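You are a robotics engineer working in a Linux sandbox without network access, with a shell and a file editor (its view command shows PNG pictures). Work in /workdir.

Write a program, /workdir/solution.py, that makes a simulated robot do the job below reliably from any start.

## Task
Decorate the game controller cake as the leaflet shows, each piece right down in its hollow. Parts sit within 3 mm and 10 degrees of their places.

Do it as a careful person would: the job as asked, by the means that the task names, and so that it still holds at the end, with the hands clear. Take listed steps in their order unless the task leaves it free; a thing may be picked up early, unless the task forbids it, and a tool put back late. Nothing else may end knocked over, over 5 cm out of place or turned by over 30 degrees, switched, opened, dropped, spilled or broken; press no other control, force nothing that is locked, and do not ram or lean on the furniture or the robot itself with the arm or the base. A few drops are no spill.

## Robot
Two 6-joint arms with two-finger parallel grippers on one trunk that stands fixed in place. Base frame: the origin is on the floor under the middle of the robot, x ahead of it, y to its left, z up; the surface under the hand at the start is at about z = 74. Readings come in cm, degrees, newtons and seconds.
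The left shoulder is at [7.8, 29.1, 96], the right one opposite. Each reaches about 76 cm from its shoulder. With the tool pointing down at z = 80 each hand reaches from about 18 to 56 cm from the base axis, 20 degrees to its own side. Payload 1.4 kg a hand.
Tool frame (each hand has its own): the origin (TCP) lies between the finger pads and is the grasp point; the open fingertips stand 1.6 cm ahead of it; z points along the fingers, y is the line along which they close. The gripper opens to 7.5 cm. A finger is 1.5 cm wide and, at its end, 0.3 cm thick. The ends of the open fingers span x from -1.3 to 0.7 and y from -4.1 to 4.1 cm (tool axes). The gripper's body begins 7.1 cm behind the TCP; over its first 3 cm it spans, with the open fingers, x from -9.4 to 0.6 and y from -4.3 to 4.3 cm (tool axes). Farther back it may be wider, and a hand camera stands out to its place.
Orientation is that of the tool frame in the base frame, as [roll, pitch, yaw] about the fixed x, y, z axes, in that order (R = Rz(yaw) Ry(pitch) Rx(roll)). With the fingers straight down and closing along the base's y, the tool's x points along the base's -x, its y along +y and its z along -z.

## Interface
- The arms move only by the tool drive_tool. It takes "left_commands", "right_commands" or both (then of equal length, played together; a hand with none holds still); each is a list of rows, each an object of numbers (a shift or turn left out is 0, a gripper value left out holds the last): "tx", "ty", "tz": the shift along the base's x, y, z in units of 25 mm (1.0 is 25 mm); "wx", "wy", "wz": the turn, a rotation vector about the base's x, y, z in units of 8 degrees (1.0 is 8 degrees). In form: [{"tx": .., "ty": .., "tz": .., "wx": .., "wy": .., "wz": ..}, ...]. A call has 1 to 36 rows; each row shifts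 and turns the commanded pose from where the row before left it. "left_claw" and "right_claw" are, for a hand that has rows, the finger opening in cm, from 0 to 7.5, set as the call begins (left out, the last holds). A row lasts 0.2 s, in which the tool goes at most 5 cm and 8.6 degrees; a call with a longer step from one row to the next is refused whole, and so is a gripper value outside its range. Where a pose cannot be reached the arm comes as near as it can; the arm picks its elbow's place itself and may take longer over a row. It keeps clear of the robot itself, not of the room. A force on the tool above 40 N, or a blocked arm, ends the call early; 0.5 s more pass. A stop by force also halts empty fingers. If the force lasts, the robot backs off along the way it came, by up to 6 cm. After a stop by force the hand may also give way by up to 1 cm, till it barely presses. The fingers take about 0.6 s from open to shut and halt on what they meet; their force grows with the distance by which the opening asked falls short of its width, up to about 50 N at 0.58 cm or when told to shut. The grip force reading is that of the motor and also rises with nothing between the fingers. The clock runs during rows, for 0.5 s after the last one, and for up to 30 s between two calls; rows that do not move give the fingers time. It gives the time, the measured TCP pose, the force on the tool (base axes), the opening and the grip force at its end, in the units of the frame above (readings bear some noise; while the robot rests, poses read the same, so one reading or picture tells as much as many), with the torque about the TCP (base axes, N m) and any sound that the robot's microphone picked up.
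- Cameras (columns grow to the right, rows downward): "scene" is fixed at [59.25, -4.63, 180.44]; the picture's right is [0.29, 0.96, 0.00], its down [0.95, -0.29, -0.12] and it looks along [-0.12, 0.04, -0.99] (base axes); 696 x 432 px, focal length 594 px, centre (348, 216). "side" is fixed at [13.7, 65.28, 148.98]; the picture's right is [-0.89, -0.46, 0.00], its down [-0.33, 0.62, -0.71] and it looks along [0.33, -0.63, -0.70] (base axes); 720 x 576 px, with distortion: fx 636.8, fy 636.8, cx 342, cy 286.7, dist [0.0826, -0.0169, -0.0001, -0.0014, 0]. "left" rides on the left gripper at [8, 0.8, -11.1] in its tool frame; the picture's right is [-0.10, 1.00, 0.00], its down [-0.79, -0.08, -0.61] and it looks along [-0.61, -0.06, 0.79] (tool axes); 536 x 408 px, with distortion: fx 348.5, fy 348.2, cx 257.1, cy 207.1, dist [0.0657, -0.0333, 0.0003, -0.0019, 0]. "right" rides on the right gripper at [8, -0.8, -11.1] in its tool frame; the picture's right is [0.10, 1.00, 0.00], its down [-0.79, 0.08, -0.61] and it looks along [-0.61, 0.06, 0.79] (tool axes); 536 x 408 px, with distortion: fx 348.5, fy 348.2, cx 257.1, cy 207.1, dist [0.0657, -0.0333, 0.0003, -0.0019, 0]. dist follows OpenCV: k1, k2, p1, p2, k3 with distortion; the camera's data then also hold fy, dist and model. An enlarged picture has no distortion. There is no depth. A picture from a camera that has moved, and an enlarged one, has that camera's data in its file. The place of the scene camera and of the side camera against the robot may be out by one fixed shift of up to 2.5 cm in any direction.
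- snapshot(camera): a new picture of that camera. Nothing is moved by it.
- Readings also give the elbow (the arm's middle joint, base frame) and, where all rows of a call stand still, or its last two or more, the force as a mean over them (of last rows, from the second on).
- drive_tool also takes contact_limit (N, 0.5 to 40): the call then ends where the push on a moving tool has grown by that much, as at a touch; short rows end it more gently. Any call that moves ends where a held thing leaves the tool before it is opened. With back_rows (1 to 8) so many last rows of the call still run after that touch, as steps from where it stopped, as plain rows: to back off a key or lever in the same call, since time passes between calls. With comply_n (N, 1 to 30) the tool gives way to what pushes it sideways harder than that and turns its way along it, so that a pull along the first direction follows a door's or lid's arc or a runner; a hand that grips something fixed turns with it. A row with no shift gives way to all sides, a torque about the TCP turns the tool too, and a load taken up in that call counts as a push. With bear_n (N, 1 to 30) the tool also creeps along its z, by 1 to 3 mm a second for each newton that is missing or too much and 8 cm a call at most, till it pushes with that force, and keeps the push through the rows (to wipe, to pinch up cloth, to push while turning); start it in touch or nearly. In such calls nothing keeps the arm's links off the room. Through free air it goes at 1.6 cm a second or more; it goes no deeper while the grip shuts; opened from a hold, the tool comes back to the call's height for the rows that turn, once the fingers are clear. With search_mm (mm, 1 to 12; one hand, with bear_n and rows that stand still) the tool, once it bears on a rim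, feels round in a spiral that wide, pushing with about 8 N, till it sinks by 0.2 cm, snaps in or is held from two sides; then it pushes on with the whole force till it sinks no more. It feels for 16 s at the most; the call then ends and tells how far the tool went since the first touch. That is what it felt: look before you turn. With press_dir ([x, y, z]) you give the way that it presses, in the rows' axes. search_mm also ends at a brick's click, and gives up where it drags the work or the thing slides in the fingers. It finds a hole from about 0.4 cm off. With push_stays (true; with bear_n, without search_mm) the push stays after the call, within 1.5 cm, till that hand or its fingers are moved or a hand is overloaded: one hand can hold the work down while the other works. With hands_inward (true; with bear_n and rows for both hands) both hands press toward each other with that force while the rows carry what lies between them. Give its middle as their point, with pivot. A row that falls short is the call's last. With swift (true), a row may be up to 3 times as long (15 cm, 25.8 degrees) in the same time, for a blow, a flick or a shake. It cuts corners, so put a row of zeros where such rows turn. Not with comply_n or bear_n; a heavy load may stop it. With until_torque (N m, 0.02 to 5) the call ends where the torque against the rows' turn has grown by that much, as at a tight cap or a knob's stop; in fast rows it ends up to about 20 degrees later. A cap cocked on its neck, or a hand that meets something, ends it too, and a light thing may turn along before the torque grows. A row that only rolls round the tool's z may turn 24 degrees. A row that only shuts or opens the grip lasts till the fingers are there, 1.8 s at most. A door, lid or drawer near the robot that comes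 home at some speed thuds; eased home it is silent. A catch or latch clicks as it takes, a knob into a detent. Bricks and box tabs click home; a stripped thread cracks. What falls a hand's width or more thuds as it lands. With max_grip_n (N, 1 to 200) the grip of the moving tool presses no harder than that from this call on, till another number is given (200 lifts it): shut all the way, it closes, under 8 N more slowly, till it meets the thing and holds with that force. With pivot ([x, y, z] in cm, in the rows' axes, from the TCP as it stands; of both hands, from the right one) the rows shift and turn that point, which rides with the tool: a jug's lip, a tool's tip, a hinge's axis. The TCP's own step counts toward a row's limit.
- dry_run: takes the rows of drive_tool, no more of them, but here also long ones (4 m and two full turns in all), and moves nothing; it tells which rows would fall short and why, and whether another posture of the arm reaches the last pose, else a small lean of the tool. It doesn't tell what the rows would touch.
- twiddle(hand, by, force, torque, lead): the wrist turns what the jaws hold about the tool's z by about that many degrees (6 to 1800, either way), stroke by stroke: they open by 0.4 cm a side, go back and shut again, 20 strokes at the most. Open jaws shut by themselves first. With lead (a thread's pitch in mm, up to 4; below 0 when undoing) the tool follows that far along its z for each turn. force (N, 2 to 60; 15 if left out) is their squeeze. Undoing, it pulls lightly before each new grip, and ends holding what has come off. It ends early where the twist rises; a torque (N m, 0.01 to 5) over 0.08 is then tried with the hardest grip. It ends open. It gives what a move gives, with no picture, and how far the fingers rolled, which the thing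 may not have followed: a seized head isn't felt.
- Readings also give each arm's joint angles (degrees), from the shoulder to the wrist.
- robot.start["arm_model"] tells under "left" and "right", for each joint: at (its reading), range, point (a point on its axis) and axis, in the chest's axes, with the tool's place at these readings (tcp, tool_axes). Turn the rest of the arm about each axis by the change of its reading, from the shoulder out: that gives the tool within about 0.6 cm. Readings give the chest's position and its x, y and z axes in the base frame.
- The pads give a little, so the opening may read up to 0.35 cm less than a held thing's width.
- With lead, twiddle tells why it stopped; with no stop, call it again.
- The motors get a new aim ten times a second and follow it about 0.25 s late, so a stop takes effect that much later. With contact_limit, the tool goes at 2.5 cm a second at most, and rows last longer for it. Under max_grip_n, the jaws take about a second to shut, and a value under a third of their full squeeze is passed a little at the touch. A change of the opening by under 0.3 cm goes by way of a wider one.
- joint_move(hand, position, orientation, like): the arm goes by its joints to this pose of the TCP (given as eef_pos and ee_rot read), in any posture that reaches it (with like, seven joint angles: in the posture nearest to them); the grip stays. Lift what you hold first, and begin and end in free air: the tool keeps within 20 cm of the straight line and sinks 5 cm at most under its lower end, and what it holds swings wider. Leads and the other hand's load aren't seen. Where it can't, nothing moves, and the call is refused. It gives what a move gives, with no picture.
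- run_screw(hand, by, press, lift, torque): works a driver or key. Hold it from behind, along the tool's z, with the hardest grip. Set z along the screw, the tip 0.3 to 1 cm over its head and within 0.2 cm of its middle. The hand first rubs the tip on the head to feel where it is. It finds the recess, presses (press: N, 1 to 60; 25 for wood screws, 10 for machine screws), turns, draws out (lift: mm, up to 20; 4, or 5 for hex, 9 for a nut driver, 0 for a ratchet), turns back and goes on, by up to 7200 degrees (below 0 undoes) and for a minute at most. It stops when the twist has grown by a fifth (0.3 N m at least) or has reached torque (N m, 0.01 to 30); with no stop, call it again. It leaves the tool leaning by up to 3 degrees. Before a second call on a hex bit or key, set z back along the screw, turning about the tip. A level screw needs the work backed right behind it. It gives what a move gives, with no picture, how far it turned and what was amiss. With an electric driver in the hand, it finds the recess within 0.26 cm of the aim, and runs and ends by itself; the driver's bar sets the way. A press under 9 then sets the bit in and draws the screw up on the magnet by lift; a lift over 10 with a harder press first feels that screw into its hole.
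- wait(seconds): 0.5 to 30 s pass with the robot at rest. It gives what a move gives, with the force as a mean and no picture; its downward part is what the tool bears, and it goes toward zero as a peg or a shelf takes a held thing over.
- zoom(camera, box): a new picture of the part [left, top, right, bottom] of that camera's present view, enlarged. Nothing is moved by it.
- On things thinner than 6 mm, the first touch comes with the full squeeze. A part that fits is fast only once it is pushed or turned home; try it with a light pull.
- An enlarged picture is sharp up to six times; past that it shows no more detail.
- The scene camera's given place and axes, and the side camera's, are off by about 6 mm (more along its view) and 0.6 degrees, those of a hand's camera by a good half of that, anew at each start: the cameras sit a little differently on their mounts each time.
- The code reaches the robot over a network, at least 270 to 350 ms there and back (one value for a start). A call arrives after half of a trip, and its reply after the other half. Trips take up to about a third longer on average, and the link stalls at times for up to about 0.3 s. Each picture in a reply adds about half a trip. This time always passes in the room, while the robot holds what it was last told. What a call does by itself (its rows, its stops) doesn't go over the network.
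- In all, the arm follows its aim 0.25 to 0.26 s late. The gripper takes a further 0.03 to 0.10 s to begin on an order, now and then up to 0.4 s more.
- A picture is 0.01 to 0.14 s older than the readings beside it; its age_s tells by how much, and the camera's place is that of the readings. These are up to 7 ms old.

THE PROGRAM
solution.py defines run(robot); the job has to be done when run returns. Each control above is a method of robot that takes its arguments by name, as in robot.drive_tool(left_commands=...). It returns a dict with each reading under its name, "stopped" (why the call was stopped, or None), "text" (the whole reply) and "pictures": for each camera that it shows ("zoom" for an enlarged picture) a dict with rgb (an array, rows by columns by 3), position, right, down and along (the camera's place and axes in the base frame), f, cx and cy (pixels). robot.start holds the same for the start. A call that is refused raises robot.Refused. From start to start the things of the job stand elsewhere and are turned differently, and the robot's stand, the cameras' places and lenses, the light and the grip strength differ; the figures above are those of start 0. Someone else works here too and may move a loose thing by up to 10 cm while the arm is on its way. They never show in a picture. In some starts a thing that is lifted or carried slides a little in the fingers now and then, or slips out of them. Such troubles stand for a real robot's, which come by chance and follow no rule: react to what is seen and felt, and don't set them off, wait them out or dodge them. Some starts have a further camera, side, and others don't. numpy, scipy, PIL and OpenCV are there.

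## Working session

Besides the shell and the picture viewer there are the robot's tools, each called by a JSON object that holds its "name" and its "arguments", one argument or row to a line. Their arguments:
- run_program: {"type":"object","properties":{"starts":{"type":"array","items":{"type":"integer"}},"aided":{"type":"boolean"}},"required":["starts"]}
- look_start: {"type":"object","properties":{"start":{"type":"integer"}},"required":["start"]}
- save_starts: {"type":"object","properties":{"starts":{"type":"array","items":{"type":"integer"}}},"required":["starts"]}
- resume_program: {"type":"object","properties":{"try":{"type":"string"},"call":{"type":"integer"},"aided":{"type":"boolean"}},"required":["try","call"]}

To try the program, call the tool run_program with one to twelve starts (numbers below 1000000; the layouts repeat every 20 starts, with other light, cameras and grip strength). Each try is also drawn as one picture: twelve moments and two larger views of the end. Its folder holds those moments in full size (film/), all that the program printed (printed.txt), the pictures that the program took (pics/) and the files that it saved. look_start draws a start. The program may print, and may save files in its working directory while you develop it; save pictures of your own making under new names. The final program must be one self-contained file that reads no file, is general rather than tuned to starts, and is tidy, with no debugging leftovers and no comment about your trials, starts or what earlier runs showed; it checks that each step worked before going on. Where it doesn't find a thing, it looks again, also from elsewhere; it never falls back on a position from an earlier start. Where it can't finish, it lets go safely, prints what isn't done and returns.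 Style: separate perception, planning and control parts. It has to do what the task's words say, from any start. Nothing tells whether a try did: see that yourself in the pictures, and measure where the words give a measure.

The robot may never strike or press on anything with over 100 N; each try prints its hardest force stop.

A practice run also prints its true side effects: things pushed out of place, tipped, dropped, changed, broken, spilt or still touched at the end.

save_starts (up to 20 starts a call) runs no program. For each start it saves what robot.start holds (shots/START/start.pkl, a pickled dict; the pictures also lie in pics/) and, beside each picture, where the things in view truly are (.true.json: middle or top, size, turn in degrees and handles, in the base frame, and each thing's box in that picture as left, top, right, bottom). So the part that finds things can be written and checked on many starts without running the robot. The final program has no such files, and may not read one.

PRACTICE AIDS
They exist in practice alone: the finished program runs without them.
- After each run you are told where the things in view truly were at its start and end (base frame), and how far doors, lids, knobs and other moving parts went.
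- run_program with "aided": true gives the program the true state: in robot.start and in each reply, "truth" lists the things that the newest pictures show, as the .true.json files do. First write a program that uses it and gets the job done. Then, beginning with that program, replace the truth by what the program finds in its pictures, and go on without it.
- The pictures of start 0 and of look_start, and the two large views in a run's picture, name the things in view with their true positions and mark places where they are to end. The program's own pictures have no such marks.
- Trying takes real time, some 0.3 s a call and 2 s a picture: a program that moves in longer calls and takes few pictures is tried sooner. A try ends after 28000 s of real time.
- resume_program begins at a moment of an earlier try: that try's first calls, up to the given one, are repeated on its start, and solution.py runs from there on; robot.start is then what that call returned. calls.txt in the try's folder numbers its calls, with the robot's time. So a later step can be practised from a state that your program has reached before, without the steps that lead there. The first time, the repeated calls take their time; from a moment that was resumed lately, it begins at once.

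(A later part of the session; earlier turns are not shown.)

```bash
cd /workdir && cat src/e_scene.py
```

```text
# =====================================================================================================================
# Perception, third part: the table, what stands on it, and where the pieces lie.
# =====================================================================================================================

CELL, PLAN_CORNER = 0.25, np.array([5.0, -80.0])
PLAN = PLAN_CORNER + CELL * np.stack(np.meshgrid(np.arange(340), np.arange(640)), -1)  # rows along y, columns along x


def cells(points):
    """Index into a plan for points."""
    index = np.clip(np.rint((np.nan_to_num(points[..., :2]) - PLAN_CORNER) / CELL), 0, np.array(PLAN.shape[1::-1]) - 1)
    return index[..., 1].astype(int), index[..., 0].astype(int)


def at_level(level):
    return np.dstack([PLAN, level + np.zeros(PLAN.shape[:2])])


def footprint(points, convex=True):
    canvas = np.zeros(PLAN.shape[:2], np.uint8)
    fill(canvas, ((points[hull(points[:, :2])] if convex else points)[:, :2] - PLAN_CORNER) / CELL)
    return canvas > 0


def distances_from(region):
    return cv2.distanceTransform(np.uint8(~region), cv2.DIST_L2, 5) * CELL


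def grown(region, margin):
    """A region of the plan with a margin added, or taken off where that is negative."""
    return distances_from(region) <= margin if margin > 0 else distances_from(~region) > -margin


def patches(region):
    """The connected patches of a region, largest first."""
    count, labels, stats, _ = cv2.connectedComponentsWithStats(np.uint8(region))
    return (labels == label for label in 1 + np.argsort(-stats[1:count, cv2.CC_STAT_AREA]))


def clipped(points, normal, limit):
    """Points whose hull is the part of the given hull that lies short of a plane."""
    depth = points @ normal - limit
    near, far = depth <= 0, depth > 0
    part = depth[near, None] / (depth[near, None] - depth[far])
    crossings = points[near, None] + part[..., None] * (points[far] - points[near, None])
    return np.r_[points[near], crossings.reshape(-1, 3)]


class Scene:
    """The cake, the boards, the room's bounds and the pieces, as last seen."""

    def __init__(self, cake, views):
        self.cake, self.table = cake, cake[2, 3] - CAKE_HEIGHT
        self.pieces, self.filled = [], {}  # the latter has, for each hollow that is done, its piece
        self.furnish(views)
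        self.find_bounds(views)

    def furnish(self, views):
        self.boards, self.holders = [], []
        self.find_boards(views)
        self.find_holders(views)

    def votes(self, views, colours, level):
        """For each view, the share of the colours at each cell of the plan; NaN where it doesn't show the cell."""
        found = []
        for view in views:
            pixels = view.project(at_level(level))
            shown = view.shows(pixels, view.covered | view.mask([carry(self.cake, CAKE_BODY)]))
            found.append(np.where(shown, sampled(view.share(colours), pixels), np.nan))
        return np.array(found)

    def fit_box(self, views, shape, colours, start):
        box, middle = Thing("box", shape, (colours,), start), start[:3, 3]
        sights = [Sight(view, self.hidden(view, middle, middle[2]), 0.15) for view in views
                  if view.shows(view.project(middle), view.covered)]
        if sights:
            firm = firmness([0.5, 0.5, 0.02], np.array([0.02, 0.02, 3]) * DEG)
            box.pose = fit_thing(box, start, sights, firm, 0.7).place
        return box

    def find_boards(self, views):
        teal = np.nansum(self.votes(views, "teal", self.table + BOARD.size[2]) - 0.5, 0) > 0
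        for patch in itertools.islice(patches(grown(grown(teal, -0.6), 0.6)), 4):
            middle, sides, angle = cv2.minAreaRect(np.float32(PLAN[patch]))
            if min(sides) > 10 and max(sides) < 25:
                # A part of the board may be covered, so each side of the patch is tried as its edge.
                flush = pose(position=(BOARD.size[1] - np.tile(sides[::-1], 2))[:, None] / 2 * EY)
                starts = pose(about(2, angle * DEG) @ yaws(4), np.r_[middle, self.table + BOARD.size[2] / 2]) @ flush
                start = max(starts, key=lambda start: teal[footprint(carry(start, BOARD.points))].sum())
                self.boards.append(self.fit_box(views, BOARD, "teal", start))

    def find_holders(self, views):
        white = np.nansum(self.votes(views, "white", self.table + BOARD.size[2] + HOLDER.size[2]) - 0.5, 0) > 0
        for board in self.boards:
            starts = board.pose @ pose(yaws(4)) @ HOLDER_ON_BOARD
            covers = [white[footprint(carry(start, HOLDER.points))].mean() for start in starts]
            if max(covers) > 0.45:
                self.holders.append(self.fit_box(views, HOLDER, "white", starts[np.argmax(covers)]))

    def find_bounds(self, views):
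        """Finds the table that is seen to be open, and that which may be.

        Whatever is beyond it is taken to rise: steeply ahead, where the leaflet leans.
        """
        votes = self.votes(views, "wood tan teal brown orange pink green yellow red", self.table)
        clear = grown(footprint(carry(self.cake, TRAY)), 0.7) | (np.nan_to_num(votes).max(0) > 0.6)
        for board in self.boards:
            clear |= footprint(board.parts()[0])
        clear = next(patches(grown(grown(clear, -0.7), 0.7)))
        clear = ndimage.binary_fill_holes(grown(grown(clear, 1.5), -1.5))
        known = clear | grown(grown(~clear & np.isfinite(votes).any(0), -1), 1)
        self.open = grown(clear, -0.5)
        clear = clear[tuple(ndimage.distance_transform_edt(~known, return_distances=False, return_indices=True))]
        clear |= (PLAN[..., 0] < 25) & (np.abs(PLAN[..., 1]) < 45)
        within = (PLAN[..., 0] > BEAM[:, 0].max() + 1) & (PLAN[..., 0] < 82) & (np.abs(PLAN[..., 1]) < 75)
        self.field = grown(clear, -0.5) & within
        behind = PLAN[..., 0] - np.maximum.accumulate(np.where(clear, PLAN[..., 0], -100), 1)
        self.bounds = np.float32(self.table + np.minimum(1.5 * behind, 100))

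    def fixtures(self):
        """Convex parts of what isn't to be moved."""
        boxes = [box.parts()[0] for box in self.boards + self.holders]
        return [carry(self.cake, CAKE_BODY), carry(self.cake, TRAY), *boxes]

    def ground(self):
        """Heights of all but the pieces."""
        heights, top = self.bounds.copy(), footprint(carry(self.cake, CAKE_TOP), False)
        layers = [(footprint(part), part[:, 2].max()) for part in self.fixtures()[1:] + [BEAM]]
        layers += [(grown(top, 1.2), self.table + 2.2), (grown(top, 0.4), self.cake[2, 3])]
        for region, height in layers:
            heights[region] = np.maximum(heights[region], height)
        return heights

    def floors(self):
        """Heights to which a piece can sink, where the holders and the cake count as hollow."""
        heights = self.ground()
        for holder in self.holders:
            heights[grown(footprint(holder.parts()[0]), 0.3)] = holder.parts()[0][:, 2].min()
        for hollow in HOLLOWS:
            heights[footprint(carry(self.cake, hollow.rim_points()))] = self.cake[2, 3] - hollow.depth
        return heights

    def heights(self, without=None):
        heights = self.ground()
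        for part in (part for piece in self.pieces if piece is not without for part in piece.parts()):
            region = footprint(part)
            heights[region] = np.maximum(heights[region], part[:, 2].max())
        return heights

    def sunk_below(self, floor):
        """The level below which a piece on this floor may be hidden in a hollow."""
        return floor + 0.15 if floor > self.cake[2, 3] - 0.1 else -np.inf

    def overlooked(self, view):
        """The cells of the plan on which the view would show a piece."""
        ground = self.ground()
        pixels, cake = view.project(at_level(ground)), view.mask([carry(self.cake, CAKE_BODY)], 0.5)
        past_cake = view.shows(pixels, cake) | (ground > self.cake[2, 3] - 1)
        return grown(view.shows(pixels, view.covered) & past_cake, -1.5)

    def hidden(self, view, point, floor, without=None, other_arm=True):
        """What covers, in a view, a thing that stands at this point on this level."""
        away = unit((point - view.pose[:3, 3]) * [1, 1, 0])
        parts = self.fixtures() + [part for piece in self.pieces if piece is not without for part in piece.parts()]
        parts = [clipped(part, away, point @ away) for part in parts if part[:, 2].max() > floor + 0.5]
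        return (view.covered if other_arm else view.gripper) | view.mask([part for part in parts if len(part) > 2], 0.1)

    def sight(self, view, piece, floor, doubt=0.001, depth_doubt=0.0):
        """A sight of a piece that lies at its pose on this floor."""
        hidden = self.hidden(view, piece.pose[:3, 3], floor, piece)
        return Sight(view, hidden, doubt, depth_doubt, self.sunk_below(floor))

    def sightline(self, view, pixels, lift):
        """Where the rays through pixels first come within `lift` of the ground."""
        levels = self.table + np.array([CAKE_HEIGHT, BOARD.size[2] + HOLDER.size[2], BOARD.size[2], TRAY_HEIGHT, 0])
        ground, points = self.ground(), view.on_level(pixels, levels[-1] + lift)
        for level in levels[-2::-1]:
            higher = view.on_level(pixels, level + lift)
            points = np.where((np.abs(ground[cells(higher)] - level) < 0.05)[:, None], higher, points)
        return points

    def lookalikes(self, view, name):
        """Where a view shows what is known and may be taken for the named piece."""
        twins = [piece for piece in self.pieces if piece.sure and piece.name == name]
        known = view.mask([part for piece in twins for part in piece.parts()], 0.2)
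        if name in ("bar", "cross"):
            known |= view.mask([carry(self.cake, TRAY)], 0.2) & ~view.mask([carry(self.cake, CAKE_TOP)])
            known |= view.mask([holder.parts()[0] for holder in self.holders], 0.2)
        return known

    def blotches(self, view, name, scale):
        """Middles, areas and lengths, in pixels, of what has the named piece's colour and is nothing else known."""
        region = np.uint8((view.share(PIECES[name][1][0]) > 0.5) & ~view.covered & ~self.lookalikes(view, name))
        region = cv2.morphologyEx(region, cv2.MORPH_OPEN, disc(0.3 * scale))
        _, _, stats, middles = cv2.connectedComponentsWithStats(region)
        return middles[1:], stats[1:, cv2.CC_STAT_AREA], stats[1:, 2:4].max(1)

    def spot(self, view, name):
        """Places at which the view shows something like the named piece, each with a score from 0 to 1."""
        shape = PIECES[name][0]
        middles, areas, lengths = self.blotches(view, name, view.scale(view.on_level(view.size / 2, self.table)))
        if not len(middles):
            return []
        places = self.sightline(view, middles, shape.size[2] / 2 + shape.parts[0][:, 2].mean())
        scales = view.scale(places)
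        scores = np.exp(-np.log(areas / scales ** 2 / shape.area()) ** 2 / 0.6)
        scores *= self.field[cells(places)] * (lengths / scales < 2 * shape.radius + 2.5)
        return [(place, score) for place, score in zip(places, scores) if score > 0.08]

    def pick_out(self, view, name, near, reach):
        """The pixel of what looks most like the named piece within `reach` of a place; None if nothing does."""
        scale = view.scale(near)
        middles, areas, _ = self.blotches(view, name, scale)
        misses = np.linalg.norm(middles - view.project(near), axis=1) / scale
        costs = np.log(areas / scale ** 2 / PIECES[name][0].area()) ** 2
        costs += (misses / reach) ** 2 + 100 * (misses > reach)
        return middles[np.argmin(costs)] if len(costs) and costs.min() < 4 else None

    def candidates(self, views, name):
        """Places where the views agree that the named piece may be, the likeliest first."""
        spots, found = [spot for view in views for spot in self.spot(view, name)], []
        while spots:
            places, scores = (np.array(column) for column in zip(*spots))
            near = np.linalg.norm(places[:, None, :2] - places[:, :2], axis=2) < 2.2
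            group = near[np.argmax(near @ scores)]
            found.append((np.average(places[group], 0, scores[group]), scores[group].sum()))
            spots = [spot for spot, taken in zip(spots, group) if not taken]
        return found


def raising(axis):
    """The shortest turn that makes an axis point up."""
    way = np.cross(axis, EZ)
    return turn((unit(way) if way.any() else EX) * angle_between(axis, EZ))


def apart(shape, first, second):
    """The angle between orientations of a shape, where those that look the same count as one."""
    if shape.round:
        return angle_between(first[..., 2], second[..., 2])
    traces = np.einsum("...ij,sij->...s", np.swapaxes(first, -1, -2) @ second, shape.alike)
    return np.arccos(np.clip((traces.max(-1) - 1) / 2, -1, 1))


def distinct(shape, rotations, angle):
    """Indices of those orientations that differ from all that were kept before them."""
    kept = []
    for index, rotation in enumerate(rotations):
        if not kept or apart(shape, rotations[kept], rotation).min() > angle:
            kept.append(index)
    return kept


@cache
def attitudes(shape):
    """Orientations in which a piece stands upright, those in which it may lie, and those in which it may lean."""
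    resting = np.concatenate([yaws(24) @ raising(rest) for rest in shape.rests])
    leaning = turn(24 * DEG * yaws(6)[:, :, 0])[:, None] @ resting
    rotations = np.r_[resting, leaning.reshape(-1, 3, 3)]
    return (*(some[distinct(shape, some, 10 * DEG)] for some in np.split(resting, [24])),
            rotations[[index for index in distinct(shape, rotations, 21 * DEG) if index >= len(resting)]])


def nearest_rest(shape, rotation):
    """The resting orientation nearest to this one, its number among the shape's rests, and the angle to it."""
    if shape.round:
        level = unit(rotation[2] * [1, 1, 0] + 1e-9 * EX)
        ups = np.array([[rest[0] * level + rest[2] * EZ] for rest in shape.rests])
    else:
        ups = np.array([shape.alike @ rest for rest in shape.rests])
    rest, which = np.unravel_index(np.argmax(ups @ rotation[2]), ups.shape[:2])
    return raising(rotation @ ups[rest, which]) @ rotation, rest, angle_between(ups[rest, which], rotation[2])


class Patch:
    """The surroundings of a piece in a view, shrunk, for trying many poses of it quickly."""

    DETAIL = 14  # pixels to the cm

    def __init__(self, view, hidden, thing, place, reach):
        self.view, self.thing = view, thing
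        self.middle, self.shrink = view.project(place), self.DETAIL / view.scale(place)
        self.inner, self.outer = (int(self.DETAIL * (1.25 * thing.shape.radius + extra)) for extra in (0, reach))
        steps = np.arange(-self.outer, self.outer + 1) / self.shrink
        grid = self.middle + np.stack(np.meshgrid(steps, steps), -1)
        shares = {name: view.share(name) + 0.5 * (name == "tan") * view.share("wood") for name in thing.colours}
        self.gains = {name: np.float32((sampled(share, grid) - 0.5) * view.shows(grid, hidden) - 0.02)
                      for name, share in shares.items()}

    def match(self, place):
        """How well the shape, turned as at this place, covers its colours at best, and where its middle then is."""
        middle, scores = self.view.project(place[:3, 3]), 0
        canvas = np.full((2 * self.inner + 1,) * 2, -1, np.int8)
        for part, name in zip(self.thing.shape.parts[::-1], self.thing.colours[::-1]):
            pixels = (self.view.project(carry(place, part)) - middle) * self.shrink + self.inner
            fill(canvas, pixels[hull(pixels)], list(self.gains).index(name))
        for index, gain in enumerate(self.gains.values()):
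            scores = scores + cv2.matchTemplate(gain, np.float32(canvas == index), cv2.TM_CCORR)
        _, score, _, corner = cv2.minMaxLoc(scores)
        return score / self.DETAIL ** 2, self.middle + (np.array(corner) + self.inner - self.outer) / self.shrink


def meeting_point(views, pixels, guess):
    """The point nearest to the rays through one pixel of each view, and to the guess where they leave it open."""
    across = [np.eye(3) - np.outer(ray, ray) for ray in map(View.rays, views, pixels)]
    pull = np.diag([1e-4, 1e-4, 0.004])
    toward = sum(a @ view.pose[:3, 3] for a, view in zip(across, views))
    return np.linalg.solve(sum(across) + pull, toward + pull @ guess)


class Footing:
    """Judges whether a piece could stay at a pose."""

    def __init__(self, scene):
        self.ground = scene.ground()
        self.high, self.low = cv2.dilate(self.ground, disc(0.5 / CELL)), cv2.erode(scene.floors(), disc(0.5 / CELL))

    def oddness(self, shape, place):
        """From 0 to about 0.4: how far it floats or is sunk in, and how far it leans with nothing to lean on."""
        points = carry(place, shape.points)
        high, low = self.high[cells(points)], self.low[cells(points)]
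        adrift = max((points[:, 2] - high).min(), (low - points[:, 2]).max())
        leaning = min(nearest_rest(shape, place[:3, :3])[2] / (20 * DEG), 1)
        return np.clip(0.3 * (adrift - 0.35), 0, 0.3) + leaning * (0.04 if high.max() - low.min() > 0.5 else 0.12)


def locate(scene, thing, views, near, reach):
    """Finds how a piece lies within `reach` of a place, from close views; the first of them counts as exact.

    Returns the fit, and whether it is clear that the piece lies in no other way.
    """
    shape, footing = thing.shape, Footing(scene)
    floor = footing.ground[cells(near)]
    sights = [Sight(view, scene.hidden(view, near, floor, thing), 0.001 if view is views[0] else 0.12,
                    floor=scene.sunk_below(floor)) for view in views]
    around = [Patch(sight.view, sight.hidden | scene.lookalikes(sight.view, thing.name), thing, near, reach)
              for sight in sights]

    def guess(rotation):
        scores, pixels = zip(*(patch.match(pose(rotation, near)) for patch in around))
        place = pose(rotation, meeting_point(views, pixels, np.r_[near[:2], floor + shape.drop(rotation)]))
        shown = np.array([slid(view, place, pixel - view.project(place[:3, 3]))[:3, 3]
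                          for view, pixel in zip(views, pixels)])
        score = sum(scores) / len(views) - np.sum((shown - place[:3, 3]) ** 2) - 2 * footing.oddness(shape, place)
        return score, pose(rotation, shown[0]), shown - shown[0]

    def merit(fit):
        return fit.support - footing.oddness(shape, fit.place) - 0.2 * np.sum(fit.drifts ** 2) / len(views)

    fits = []
    for rotations in attitudes(shape):
        _, places, drifts = map(np.array, zip(*sorted(map(guess, rotations), key=lambda guessed: -guessed[0])[:30]))
        fits += [fit_thing(thing, places[index], sights, firmness(1, 12 * DEG), drifts=drifts[index])
                 for index in distinct(shape, places[:, :3, :3], 28 * DEG)[:4]]
    best = max(fits, key=merit)
    gaps = apart(shape, np.array([fit.place[:3, :3] for fit in fits]), best.place[:3, :3])
    clear = all(merit(fit) < merit(best) - 0.04 for fit, gap in zip(fits, gaps) if 25 * DEG < gap < 155 * DEG)
    if shape is BUTTON:
        evidence = dome_evidence(sights, best)
        best = best if evidence > 0 else replace(best, place=best.place @ pose(OVER))
        clear = clear and abs(evidence) > 0.95
    return lay_down(thing, best, sights, footing.ground), clear


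def dome_evidence(sights, fit):
    """Above 0 if the sights show a button's dome at the end where the fit has it, below 0 if at the other."""
    return sum(dome_vote(sight, shifted(fit.place, drift)) for sight, drift in zip(sights, fit.drifts))


def dome_vote(sight, place):
    """What one sight says of that, from -1 to 1. Seen at a slant, only the flat end has a crisp edge."""
    view, (radius, _, end) = sight.view, BUTTON.points[0]
    toward = unit(carry(inverse(place), [view.pose[:3, 3]])[0])
    bearings = np.arctan2(toward[1], toward[0]) + np.linspace(-1.4, 1.4, 42)
    rim = view.project(carry(place, about(2, bearings) @ [radius, 0, -end * np.sign(toward[2])]))
    across = unit(np.gradient(rim, axis=0)[:, ::-1] * [1, -1]) * view.scale(place[:3, 3])
    grid = (rim[:, None] + np.linspace(-0.4, 0.4, 41)[:, None] * across[:, None]).reshape(6, 7, 41, 2)
    shown = view.shows(grid[:, :, 15:26], sight.hidden).all((1, 2))
    if not 0.35 < abs(toward[2]) < 0.93 or shown.sum() < 3 or view.scale(place[:3, 3]) < 25:
        return 0.0
    light = np.array([np.log(sampled(view.image.mean(-1) + 6, stretch)).mean(0) for stretch in grid[shown]])
    fine, coarse = (ndimage.gaussian_filter1d(light, sigma, 1, order=1) for sigma in (1, 2.5))
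    crispness = np.median(np.abs(fine - coarse)[:, 15:26].max(1))
    return np.sign(toward[2]) * np.clip(np.log(0.011 / crispness), -1, 1)


def lay_down(thing, fit, sights, ground):
    """The fit set level on the ground under it, if the sights bear that out; else the fit as it is."""
    rotation, _, tilt = nearest_rest(thing.shape, fit.place[:3, :3])
    place = pose(rotation, fit.place[:3, 3])
    floors = np.unique(ground[footprint(carry(place, thing.shape.points))])
    gaps = place[2, 3] - thing.shape.drop(rotation) - floors
    if tilt > 12 * DEG or not len(gaps):
        return fit
    gap = gaps[np.argmin(np.abs(gaps))]
    firm = firmness([1, 1, 0.07 if abs(gap) < 0.45 else 1], np.array([0.2, 0.2, 10]) * DEG)
    level = fit_thing(thing, place, sights, firm, 0.25, shifted(place, -gap * EZ), fit.drifts)
    return level if level.support > fit.support - 0.1 else fit


def refit(thing, start, sights, firm, reach, turn_axis):
    """Fits a thing that is expected at a pose, but may have shifted by `reach` and turned a little about an axis."""
    fit = fit_thing(thing, start, sights, firm)
    if min(fit.supports) > 0.7:
        return fit
    around, fits = [Patch(sight.view, sight.hidden, thing, start[:3, 3], reach) for sight in sights], [fit]
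    for angle in (0, -15, 15):
        place = nudged(start, np.r_[0, 0, 0, angle * DEG * turn_axis])
        pixels = [patch.match(place)[1] for patch in around]
        place[:3, 3] = meeting_point([sight.view for sight in sights], pixels, start[:3, 3])
        fits.append(fit_thing(thing, place, sights, firm, prior=pose(start[:3, :3], place[:3, 3])))
    best = max(fits, key=lambda fit: fit.support)
    return best if best.support > fit.support + 0.04 else fit


class Anchor:
    """Sets the views of one camera right by the cake, for as long as that camera moves little."""

    UNKNOWN = 0.35

    def __init__(self, scene):
        self.scene, self.move, self.doubt = scene, np.eye(4), self.UNKNOWN  # the move corrects what the arm reads

    def set_right(self, view):
        scene, level = self.scene, self.scene.cake[2, 3]
        view.move(self.move)
        parts = [clipped(part, -EZ, -level)
                 for piece in scene.pieces for part in piece.parts() if part[:, 2].max() > level]
        hidden = view.mask(parts, 0.22) | view.covered
        seated = [(piece, scene.sight(view, piece, level), inverse(scene.cake) @ piece.pose)
                  for piece in scene.filled.values()
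                  if piece.shape is not STICK and view.shows(view.project(piece.pose[:3, 3]), view.covered)]
        fit, _ = fit_cake(view, scene.cake, hidden, firmness(self.doubt + 0.08, 0.5 * DEG), 0.2, seated)
        if fit.support < 0.75 or self.doubt == self.UNKNOWN:
            wide, _ = fit_cake(view, scene.cake, hidden, firmness(0.5, 0.7 * DEG), 1.2, seated)
            if wide.support > fit.support + 0.08 and wide.support * wide.seen > max(fit.support * fit.seen + 8, 25):
                fit = wide
        if fit.support > 0.45 and fit.support * fit.seen > 18:
            step = scene.cake @ inverse(fit.place)
            view.move(step)
            self.move, self.doubt = step @ self.move, 0.01
        else:
            self.doubt = min(self.doubt + 0.05, self.UNKNOWN)
        return view


def lies_at(shape, place, seat, tolerance):
    distance = np.linalg.norm(place[:3, 3] - seat[:3, 3])
    return distance < tolerance and apart(shape, place[:3, :3], seat[:3, :3]) < 8 * DEG


def seated_pose(scene, piece, hollow, views):
    """The pose at which views, each with its doubt, show a piece right down in its hollow; None if they don't."""
    sights = [scene.sight(view, piece, scene.cake[2, 3], doubt, 0.2) for view, doubt in views]
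    fit = fit_thing(piece, piece.pose, sights, firmness(0.3, 4 * DEG), 0.3)
    seat = scene.cake @ hollow.seat()
    upside_down = piece.shape is BUTTON and dome_evidence(sights, fit) < -0.5
    if fit.support < 0.5 or upside_down or not lies_at(piece.shape, fit.place, seat, 0.27):
        return None
    return shifted(seat, np.clip(fit.place[:3, 3] - seat[:3, 3], -0.07, 0.07) * [1, 1, 0])
```

```bash
cd /workdir && cat tr.py; python tr.py runs/030_start10 bar | cut -c1-220 | tail -50; ls runs/030_start10 runs/030_start10/pics | head -20
```

```text
from dev import *
# tr.py run name : how the true pose of a thing changed from picture to picture (aided runs)
d=pickle.load(open(sys.argv[1]+'/ev.pkl','rb'))
for name in sys.argv[2:]:
    last=None
    for n,T in sorted(d['truth'].items()):
        cur=sorted((tuple(t['centre']),t.get('yaw'),t.get('tilt')) for t in T if name in t['name'])
        if cur and cur!=last: print(n,name,cur); last=cur
1 bar [((37.0, 22.4, 74.9), -137.0, 0), ((54.2, 35.2, 75.9), 95.0, 0)]
67 bar [((37.2, 22.5, 82.9), -136.0, 0), ((54.2, 35.2, 75.9), 95.0, 0)]
68 bar [((54.2, 35.2, 75.9), 95.0, 0), ((55.4, 0.7, 83.2), -85.0, 1)]
70 bar [((54.2, 35.2, 75.9), 95.0, 0), ((55.6, 0.6, 81.6), -84.0, 1)]
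72 bar [((54.2, 35.2, 75.9), 95.0, 0), ((55.7, 0.6, 82.0), -85.0, 1)]
74 bar [((54.2, 35.2, 75.9), 95.0, 0), ((55.3, 0.6, 80.4), -85.0, 22)]
78 bar [((54.0, 35.1, 82.5), 95.0, 1), ((55.3, 0.6, 80.4), -85.0, 22)]
79 bar [((55.0, 4.5, 83.7), 95.0, 4), ((55.3, 0.6, 80.4), -85.0, 22)]
81 bar [((55.3, 0.6, 80.4), -85.0, 22), ((55.5, 4.6, 81.7), 94.0, 2)]
83 bar [((55.3, 0.6, 80.4), -85.0, 22), ((55.4, 4.3, 82.0), 95.0, 1)]
85 bar [((55.3, 0.6, 80.4), -85.0, 22), ((55.3, 4.6, 81.3), 93.0, 1)]
87 bar [((55.1, 4.6, 80.3), 93.0, 0), ((55.3, 0.6, 80.4), -85.0, 22)]
279 bar [((55.1, 4.6, 80.3), 93.0, 0), ((55.3, 0.6, 83.6), -87.0, 15)]
280 bar [((55.1, 4.6, 80.3), 93.0, 0), ((55.2, 0.7, 84.5), -86.0, 1)]
282 bar [((55.1, 4.6, 80.3), 93.0, 0), ((55.5, 0.6, 81.4), -86.0, 1)]
284 bar [((55.1, 4.6, 80.3), 93.0, 0), ((55.4, 0.5, 81.2), -88.0, 1)]
286 bar [((55.1, 4.6, 80.3), 93.0, 0), ((55.8, 0.5, 81.9), -84.0, 1)]
288 bar [((55.1, 4.6, 80.3), 93.0, 0), ((55.5, 0.7, 80.3), -86.0, 0)]
runs/030_start10:
calls.txt
ev.pkl
film
film.png
log.txt
pics
printed.txt
solution.py

runs/030_start10/pics:
000_left.json
000_left.png
000_right.json
000_right.png
000_scene.json
000_scene.png
000_side.json
000_side.png
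013_zoom.json
```

```bash
cd /workdir && cat exp/inject3.py; cat exp/devtail.py; cat t52.py t34.py t35.py
```

```text
# ---- fault injection: the first close look at one button gets its way up wrong ----
_locate0=locate; FLIP={}
def locate(scene,thing,views,near,reach):
    f,c=_locate0(scene,thing,views,near,reach)
    if 'which' not in FLIP: FLIP['which']=('orange','green','yellow','pink')[int(abs(scene.cake[1,3])*1000)%4]+' button'
    if thing.name==FLIP['which'] and not FLIP.get('done') and c:
        FLIP['done']=True; f=replace(f,place=f.place@pose(OVER)); print('INJECT flip',thing.name)
    return f,c
_pd=Decorator.put_down
def put_down(job,arm,handling,angles,place):
    _pd(job,arm,handling,angles,place)
    if handling.piece.name==FLIP.get('which') and not FLIP.get('in'): FLIP['done']=False
Decorator.put_down=put_down
_ins=Decorator.try_entering
def try_entering(job,arm,*a):
    r=_ins(job,arm,*a)
    if r and arm.piece.name==FLIP.get('which'): FLIP['in']=True
    return r
Decorator.try_entering=try_entering

# ---------------- dev instrumentation ----------------
import pickle, time, traceback, functools, sys
np.set_printoptions(precision=2,suppress=True,linewidth=200)
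def wrapped(a): return (a+np.pi)%(2*np.pi)-np.pi
SIM=[0]; EVENTS=[]; COUNT=[0]; MOVES=[]; JOB=[None]; T0=time.time(); CALLS=[0]; LAST=[None]; TRUTH={}; LOG=open('log.txt','w')
def snap_scene(sc): return dict(cake=sc.cake.copy(),pieces=[(p.name,p.pose.copy(),p.sure) for p in sc.pieces],filled={HOLLOWS.index(h):sc.pieces.index(p) for h,p in sc.filled.items()})
def vinfo(v): return dict(n=v.n,pose=v.pose.copy(),tool=v.tool.copy(),focal=v.focal,centre=v.centre,opening=v.opening,tint=v.tint,other=v.other_arm,posture=v.posture,side=v.side)
def sinfo(s): return dict(view=vinfo(s.view),hidden=np.packbits(s.hidden),doubt=s.doubt,depth_doubt=s.depth_doubt,floor=s.floor)
_print=print
def P(*a): _print(f'[{COUNT[0]}|{CALLS[0]}]',*a,file=LOG,flush=True)
def print(*a):
    P('!!!',*a); ex=sys.exc_info()[1]
    if ex is not None and not isinstance(ex,Setback): traceback.print_exc(file=LOG); _print('EXC',end=' ')
    _print(f'[{COUNT[0]}]',*[str(x)[:90] for x in a],flush=True)
def wrap(owner,name,after=None,before=None):
    f=getattr(owner,name) if owner else globals()[name]
    def g(*a,**k):
        c=before(*a,**k) if before else None
        r=f(*a,**k)
        if after: after(r,c,*a,**k)
        return r
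    setattr(owner,name,g) if owner else globals().__setitem__(name,g)
def caller(n=3): return sys._getframe(n).f_code.co_name
def a_call(r,c,arm,control,**k):
    if control=='dry_run':
        if 'fall short' in r['text']: P('DRY',arm.side,r['text'][:200])
        return
    CALLS[0]+=1; LAST[0]=r; SIM[0]=r.get('time',SIM[0])
    if 'out of reach' in r['text']: P('SHORT',[l for l in r['text'].split('\n') if 'out of reach' in l])
    if r.get('stopped'): P('STOPPED',r['stopped'])
    for l in r['text'].split('\n'):
        if 'sound' in l.lower() or 'thud' in l.lower(): P('SOUND',l[:150])
    if r.get('truth') and control=='zoom': TRUTH[COUNT[0]+1]=r['truth']
wrap(Arm,'call',a_call)
wrap(Arm,'swing',lambda r,c,arm,corners:P('resync',arm.side,not arm.adrift) if c else None,lambda arm,corners:arm.adrift)
def a_look(v,c,arm,*a,**k): COUNT[0]+=1; v.n=COUNT[0]; v.side=arm.side; EVENTS.append(('look',vinfo(v)))
wrap(Arm,'look',a_look)
wrap(Arm,'follow',lambda r,c,arm,corners,*a,**k: MOVES.append(dict(side=arm.side,start=c[0],corners=np.array(corners),end=arm.angles,sag=c[1],band=arm.band(corners[-1])-arm.widening+c[2],adrift=arm.adrift,n=COUNT[0],by=caller(),force=LAST[0].get(arm.side+'_wrist_force'))),lambda arm,*a,**k:(arm.angles,arm.sag.copy(),arm.widening.copy()))
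def dsc(f): return f"{f.place[:3,3]} tilt {angle_between(f.place[:3,2],EZ)/DEG:.0f} s{np.round(f.supports,2)}"
DOME=[]
wrap(None,'dome_vote',lambda r,c,*a:DOME.append(r))
def a_loc(r,c,scene,thing,views,near,reach):
    f,clear=r
    P('locate',thing.name,dsc(f),'clear' if clear else 'UNCLEAR','el',[int(np.arcsin(-unit(near-v.pose[:3,3])[2])/DEG) for v in views],np.round(DOME,1) if DOME else ''); EVENTS.append(('locate',dict(name=thing.name,views=[vinfo(v) for v in views],near=near,reach=reach,place=f.place,scene=snap_scene(scene),index=scene.pieces.index(thing) if thing in scene.pieces else None)))
wrap(None,'locate',a_loc,lambda *a:DOME.clear())
def domes(thing,f,sights): return np.round([dome_vote(s,shifted(f.place,d)) for s,d in zip(sights,f.drifts)],1) if thing.shape is BUTTON else ''
def a_refit(f,c,thing,start,sights,firm,reach,axis):
    d=difference(f.place,start); P(' ',caller(),d[:3],np.round(d[3:]/DEG,1),'s',np.round(f.supports,2),f.seen,domes(thing,f,sights)); EVENTS.append(('refit',dict(name=thing.name,start=start,sights=[sinfo(s) for s in sights],firm=firm,reach=reach,axis=axis,place=f.place,drifts=f.drifts,by=caller())))
wrap(None,'refit',a_refit)
FC=[]
def a_fc(r,c,view,start,hidden,firm,reach,seated=()):
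    if caller()=='set_right': FC.append((r[0],hidden))
wrap(None,'fit_cake',a_fc)
def a_anchor(v,c,an,view):
    EVENTS.append(('anchor',dict(raw=c[0],view=vinfo(view),move=c[1],doubt=c[2],after=an.move,hidden=np.packbits(FC[0][1]),scene=snap_scene(an.scene))))
    cake=an.scene.cake; d=difference(an.move@cake,c[1]@cake)[:3]
    if FC[0][0].support<.7 or FC[0][0].seen<40 or an.doubt>.01 or VERBOSE: P('    rims',view.side,d,' '.join(f'{f.support:.2f}/{f.seen}' for f,_ in FC),'doubt %.2f'%an.doubt)
wrap(Anchor,'set_right',a_anchor,lambda an,view:(FC.clear(),(vinfo(view),an.move.copy(),an.doubt))[1])
def a_meas(cake,c,job,arm,hollow,anchors):
    R=inverse(cake)@arm.tool@arm.hold; P('    over seat',R[:3,3]-hollow.seat()[:3,3],'tilt %.1f'%(np.arccos(min(1,abs(R[2,2])))/DEG),'yaw %.1f'%(wrapped(4*np.arctan2(R[1,0],R[0,0]))/4/DEG))
wrap(Decorator,'measure',a_meas)
def resid(arm,goal,frame,tol,loose=(SHOULDER,)):
    q=arm.angles+(arm.correction(goal,frame,tol,loose)*np.eye(6)[SHOULDER] if loose else 0); return difference(goal,arm.body.tool(q)@frame)[:3]
RIM=[None]
wrap(Arm,'trim',lambda r,c,arm,tool,tol:P('    trim',c,'->',difference(tool,arm.tool)[:3]),lambda arm,tool,tol:difference(tool,arm.tool)[:3])
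wrap(Arm,'line_up',lambda r,c,arm,goal,frame,tol:(P('    line_up',c,'->',resid(arm,goal,frame,tol),r),RIM.__setitem__(0,(shifted(goal,.1*EZ),frame))),resid)
wrap(Arm,'dip',lambda r,c,arm,depth:P('  dip %.2f'%depth,'sunk',difference(RIM[0][0],arm.tool@RIM[0][1])[:3],'F',LAST[0].get(arm.side+'_wrist_force')))
wrap(Decorator,'try_entering',lambda r,c,job,arm,*a:P('  ENTERED' if r else '  MISSED',difference(RIM[0][0],arm.tool@RIM[0][1])[:3]))
wrap(Arm,'slide',lambda r,c,arm,tool,*a,**k:P('  pressed',difference(tool,arm.tool)[:3]) if caller()=='put_down' and a else None)
wrap(Arm,'shut',lambda r,c,arm:P('  shut',arm.side,arm.opening,'lean %.0f'%(np.arcsin(-arm.tool[2,0])/DEG),'tips %.2f'%JOB[0].tips(arm)))
Decorator.tips=lambda job,arm:(lambda p:(p[:,2]-job.scene.ground()[cells(p)]).min())(carry(arm.tool,gripper_points(arm.opening,4)))
wrap(Handling,'choose_destination',lambda r,c,h,arm,m:P('dest',r[1][:3,3],'tilt %.0f'%(angle_between(r[1][:3,2],EZ)/DEG),'IN' if r[2] else 'LAYOVER','bend %.0f'%((r[0][2]-arm.kinematics.crank)/DEG),'lean %.0f'%(np.arcsin(-arm.body.tool(r[0])[2,0])/DEG)))
_ft=fit_thing
def fit_thing(thing,start,sights,firm,reach=.4,prior=None,drifts=None):
    f=_ft(thing,start,sights,firm,reach,prior,drifts)
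    if sys._getframe(1).f_code.co_name=='seated_pose':
        d=difference(f.place,start); P('seated?',thing.name,d[:3],np.round(d[3:]/DEG,1),np.round(f.supports,2),f.seen,domes(thing,f,sights)); EVENTS.append(('refit',dict(name=thing.name,start=start,sights=[sinfo(s) for s in sights],firm=firm,reach=reach,axis=EZ,place=f.place,drifts=f.drifts,by='seated')))
    return f
wrap(Decorator,'__init__',lambda r,c,job,robot:JOB.__setitem__(0,job))
def b_fill(job,h):
    if h not in job.scene.filled: P('=====',h.piece,'t %.0f cpu %.0f sim %.0f'%(time.time()-T0,time.process_time(),SIM[0])); dump()
wrap(Decorator,'fill',None,b_fill)
wrap(Lookout,'search',lambda r,c,job,name,*a:P('search ->',r and r.pose[:3,3]),lambda job,name,near,*a:P('SEARCH',name,near))
wrap(Lookout,'follow_cake',lambda r,c,job:P('FOLLOW CAKE' if difference(job.scene.cake,c).any() and np.abs(difference(job.scene.cake,c)).max()>1e-6 else 'cake in place',difference(job.scene.cake,c)),lambda job:job.scene.cake.copy())
def a_again(r,c,view,before):
    after,_=fit_cake(view,before.place,view.covered,firmness(0.5,1*DEG),1.2); pts=[(*h.place,0) for h in HOLLOWS]
    P('stayed' if r else 'CAKE MOVED','%.2f/%d -> %.2f/%d'%(before.support,before.seen,after.support,after.seen),'%.2f'%(np.linalg.norm(view.project(carry(before.place,pts))-view.project(carry(after.place,pts)),axis=1).max()/view.scale(before.place[:3,3])))
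wrap(None,'shows_cake_again',a_again)
def a_look_again(r,c,job):
    sc=job.scene; P('look again',[b.pose[:2,3] for b in c],'->',[b.pose[:2,3] for b in sc.boards+sc.holders])
wrap(Lookout,'look_again',a_look_again,lambda job:job.scene.boards+job.scene.holders)
wrap(Lookout,'face',lambda r,c,job,arm,*a:None if r else P('NO VIEW',arm.side))
wrap(Body,'fit_mount',lambda r,c,body,view:P('mount %.2f'%r))
def a_survey(views,c,job):
    sc=job.scene; P('cake',sc.cake[:3,3],'%.1f'%np.degrees(np.arctan2(sc.cake[1,0],sc.cake[0,0])),len(sc.boards),len(sc.holders))
    EVENTS.append(('scene',dict(cake=sc.cake,boards=[b.pose for b in sc.boards],holders=[b.pose for b in sc.holders],open=np.packbits(sc.open),field=np.packbits(sc.field),bounds=np.float16(sc.bounds-sc.table),views=[vinfo(v) for v in views],
      bodies={a.side:(a.body.mount,a.body.tint,a.body.errors) for a in job.arms})))
wrap(Lookout,'survey',a_survey)
def dump():
    st={k:(v if k!='pictures' else {c:{a:b for a,b in p.items() if a!='rgb'} for c,p in v.items()}) for k,v in JOB[0].arms[0].robot.start.items()}
    pickle.dump(dict(events=EVENTS,moves=MOVES,start=st,truth=TRUTH),open('ev.pkl','wb'))
_run=run
def run(robot):
    cv2.setNumThreads(1)
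    try: _run(robot)
    except Exception: traceback.print_exc(file=sys.stdout); traceback.print_exc(file=LOG)
    finally:
        P('end t %.0f cpu %.0f'%(time.time()-T0,time.process_time())); dump(); LOG.close()
from dev import *
d=pickle.load(open(sys.argv[1]+'/ev.pkl','rb'))
n0,n1=int(sys.argv[2]),int(sys.argv[3])
st=d['start']
K={s:Kinematics(st['arm_model'][s],np.array(st['chest position'])) for s in ('left','right')}
for m in d['moves']:
    if n0<=m['n']<=n1:
        k=K[m['side']]; c=m['corners'][-1]
        print(m['n'],m['side'],m['by'],'F',m['force'],'bend %.0f'%((c[2]-k.crank)/DEG),'move',(c-m['start'])/DEG,'miss',(m['end']-c)/DEG,'sag',m['sag'][1:4]/DEG,'band',m['band'][1:4]/DEG, difference(k.forward(m['end']),k.forward(c))[:3])
from dev import *
d=pickle.load(open(sys.argv[1]+'/ev.pkl','rb'))
n0,n1=int(sys.argv[2]),int(sys.argv[3])
st=d['start']
K={s:Kinematics(st['arm_model'][s],np.array(st['chest position'])) for s in ('left','right')}
for m in d['moves']:
    if n0<=m['n']<=n1:
        k=K[m['side']]
        print(m['n'],m['side'],m['by'],'F',m['force'])
        for lab,q in [('start',m['start'])]+[('c',c) for c in m['corners']]+[('end',m['end'])]:
            T=k.forward(q); print('   ',lab,np.round(q/DEG),'tcp',T[:3,3],'z',T[:3,2],'x',T[:3,0],'J',k.joints(q)[1:].round(0).tolist())
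from dev import *
# t35.py run n... : overlays of the refits whose last view is picture n
R=Run(sys.argv[1]); ims=[]
for e in R.of('refit'):
    if e['sights'][-1]['view']['n'] in map(int,sys.argv[2:]):
        th=Thing(e['name'],*PIECES[e['name']])
        for s,d in zip(e['sights'],e['drifts']):
            S=R.sight(s); v=S.view; pl=shifted(e['place'],d); im=bgr(v,1.6)
            im[S.hidden]=im[S.hidden]*.7+np.array([0,0,40])
            ed=outline_edges(S,th,pl,3); sup=ed.support(pl); px=v.project(carry(pl,ed.points))
            for p,u in zip(px,sup): dots(im,[p],(0,int(255*u),int(255*(1-u))),1)
            c=v.project(pl[:3,3]); h=int(v.scale(pl[:3,3])*(th.shape.radius+.8)); x0,y0=np.int32(np.clip(c-h,0,v.size-2*h).clip(0))
            for a in (im,bgr(v,1.6),classes(v)): ims.append(cv2.resize(a[y0:y0+2*h,x0:x0+2*h],(330,330)))
rows=[np.hstack(ims[i:i+3]) for i in range(0,len(ims),3)]
if len(rows)%2: rows.append(0*rows[0])
cv2.imwrite('view/a.png',np.vstack([np.hstack(rows[i:i+2]) for i in range(0,len(rows),2)]))
```

```bash
cd /workdir && grep -n -E '^\[(6[5-9]|7[0-6])\|' runs/030_start10/log.txt | cut -c1-200; python t52.py runs/030_start10 68 75 | cut -c1-260; python t35.py runs/030_start10 73 75
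```

```text
39:[65|155]   aim_at [ 0.03 -0.    0.08] [-0.5 -0.2 -0.1] s [0.95] 160 
40:[66|157]   aim_at [-0.    0.02 -0.01] [-0.4  0.1 -0.3] s [0.94] 160 
41:[66|160]     trim [-0.28  0.02 -0.24] -> [-0.22  0.04 -0.21]
42:[66|161]   shut left 2.51 lean 31 tips 1.34
43:[67|163]   check_hold [-0.09  0.07  0.04] [-1.6 -1.6  0. ] s [0.89] 127 
44:[67|163] dest [54.08  2.3  80.4 ] tilt 0 IN bend 39 lean 28
45:[69|168]   measure [ 0.07  0.01 -0.16] [0.  1.6 0.1] s [0.74 0.9 ] 160 
46:[69|168]     over seat [-0.14 -0.05  2.88] tilt 1.6 yaw 0.1
47:[69|169]     line_up [ 0.66 -0.49  0.13] -> [ 0.04 -0.02 -0.05] 1
48:[71|171]   measure [-0.   -0.   -0.01] [-0.1 -0.5 -0. ] s [0.92 0.88] 154 
49:[71|171]     over seat [0.06 0.11 1.31] tilt 1.4 yaw 0.8
50:[71|178]     line_up [ 0.08 -0.06 -0.02] -> [ 0.07 -0.12 -0.02] 6
51:[73|180]   measure [ 0.04  0.01 -0.02] [ 0.1 -0.  -0. ] s [0.85 0.85] 152 
52:[73|180]     over seat [0.04 0.2  1.67] tilt 1.2 yaw 0.3
53:[73|181]     line_up [ 0.07 -0.15 -0.02] -> [ 0.01 -0.01 -0.01] 1
54:[73|182]   dip 1.81 sunk [ 0.04 -0.09  0.44] F [-5.9, 4.5, -1.7]
55:[73|183]   ENTERED [ 0.02 -0.07  0.3 ]
56:[74|186]     rims left [-0.24  0.03 -0.23] 0.10/298 0.96/310 doubt 0.01
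57:[75|187] seated? bar [-0.25  0.01  0.09] [ 0.1 -2.  -0.5] [0.9  0.29] 122 
58:[75|187] ===== bar t 734 cpu 110 sim 485
59:[76|191]   aim_at [ 0.08 -0.15  0.03] [0.1 0.1 0.5] s [0.9] 157 
69 left line_up F [-3.5, 1.4, -2.2] bend 36 move [ 0.    1.9   0.   -1.58  0.    0.67] miss [ 0.01 -0.08 -0.04  0.06 -0.03  0.11] sag [-0.    0.49  0.09] band [1.8  0.99 0.95] [ 0.   -0.02  0.09]
71 left line_up F [2.2, -0.8, 0.3] bend 35 move [0.   0.   0.   0.   0.24 1.07] miss [-0.01  0.11 -0.24  0.17 -0.14  0.05] sag [-0.02  0.49  0.1 ] band [1.81 0.99 0.96] [-0.01 -0.06  0.  ]
71 left line_up F [-0.3, 0.9, 0.0] bend 35 move [0.   0.   0.   0.   0.15 0.  ] miss [ 0.07 -0.06  0.04 -0.06 -0.26 -0.01] sag [-0.02  0.49  0.1 ] band [1.81 0.99 0.96] [ 0.01 -0.02  0.04]
71 left line_up F [-3.3, 1.5, -0.3] bend 35 move [ 0.   0.   0.   0.   0.  -0.3] miss [-0.06 -0.02  0.06 -0.03  0.06 -0.1 ] sag [-0.02  0.49  0.1 ] band [1.81 0.99 0.96] [-0.03 -0.02 -0.01]
71 left line_up F [-1.8, 1.0, -1.7] bend 35 move [0.   0.   0.   0.   0.15 0.28] miss [ 0.04  0.03 -0.18  0.08  0.02 -0.05] sag [-0.02  0.49  0.1 ] band [1.81 0.99 0.96] [0.06 0.02 0.06]
71 left line_up F [-0.8, 1.2, -0.5] bend 35 move [ 0.    0.    0.    0.   -0.17 -0.25] miss [ 0.05  0.05 -0.12  0.07 -0.46 -0.12] sag [-0.02  0.49  0.1 ] band [1.81 0.99 0.96] [-0.03 -0.07 -0.  ]
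71 left line_up F [-1.3, 0.6, 0.0] bend 35 move [0.   0.   0.   0.   0.22 0.  ] miss [-0.07  0.02 -0.49  0.25 -0.14  0.02] sag [-0.02  0.49  0.1 ] band [1.81 0.99 0.96] [ 0.03 -0.15  0.23]
71 left line_up F [-8.4, 6.2, -2.6] bend 35 move [ 0.    0.    0.    0.    0.12 -0.86] miss [ 0.   -0.16  0.26  0.06  0.21 -0.02] sag [-0.02  0.14  0.1 ] band [1.81 1.   0.96] [-0.05  0.12  0.  ]
73 left line_up F [0.1, 1.3, -0.6] bend 35 move [0.   0.   0.   0.   0.15 1.77] miss [-0.07 -0.01 -0.04  0.01  0.23  0.15] sag [-0.02  0.14  0.1 ] band [1.81 0.99 0.96] [ 0.01 -0.02  0.04]
73 left dip F [-5.9, 4.5, -1.7] bend 35 move [0.   1.86 0.   0.   0.   0.  ] miss [ 0.06 -0.08 -0.22  0.08 -0.03  0.05] sag [-0.02  0.14  0.1 ] band [1.81 0.99 0.94] [ 0.1  -0.    0.19]
73 left rise F [7.2, -5.6, 0.3] bend 33 move [ 0.   -0.31 -1.69  1.99  0.    0.  ] miss [ 0.12  0.13 -0.98  0.86 -0.   -0.  ] sag [-0.02  0.14  0.1 ] band [1.81 0.99 0.94] [0.1  0.08 0.33]
75 left rise F [5.5, -4.6, 1.9] bend 30 move [ 0.   -0.12 -2.05  2.17  0.    0.  ] miss [ 0.04 -0.36 -0.26  0.35 -0.   -0.01] sag [ 0.01 -0.02  0.26] band [1.82 0.93 0.88] [0.04 0.02 0.46]
75 left swing F [-0.1, 1.1, -1.6] bend 51 move [  48.01   -9.48   21.3    14.45  -46.76 -138.58] miss [ 0.19  0.03  0.87 -0.74  0.07 -0.11] sag [-0.07 -0.07  0.33] band [1.61 0.82 0.61] [-0.15  0.15 -0.41]
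```

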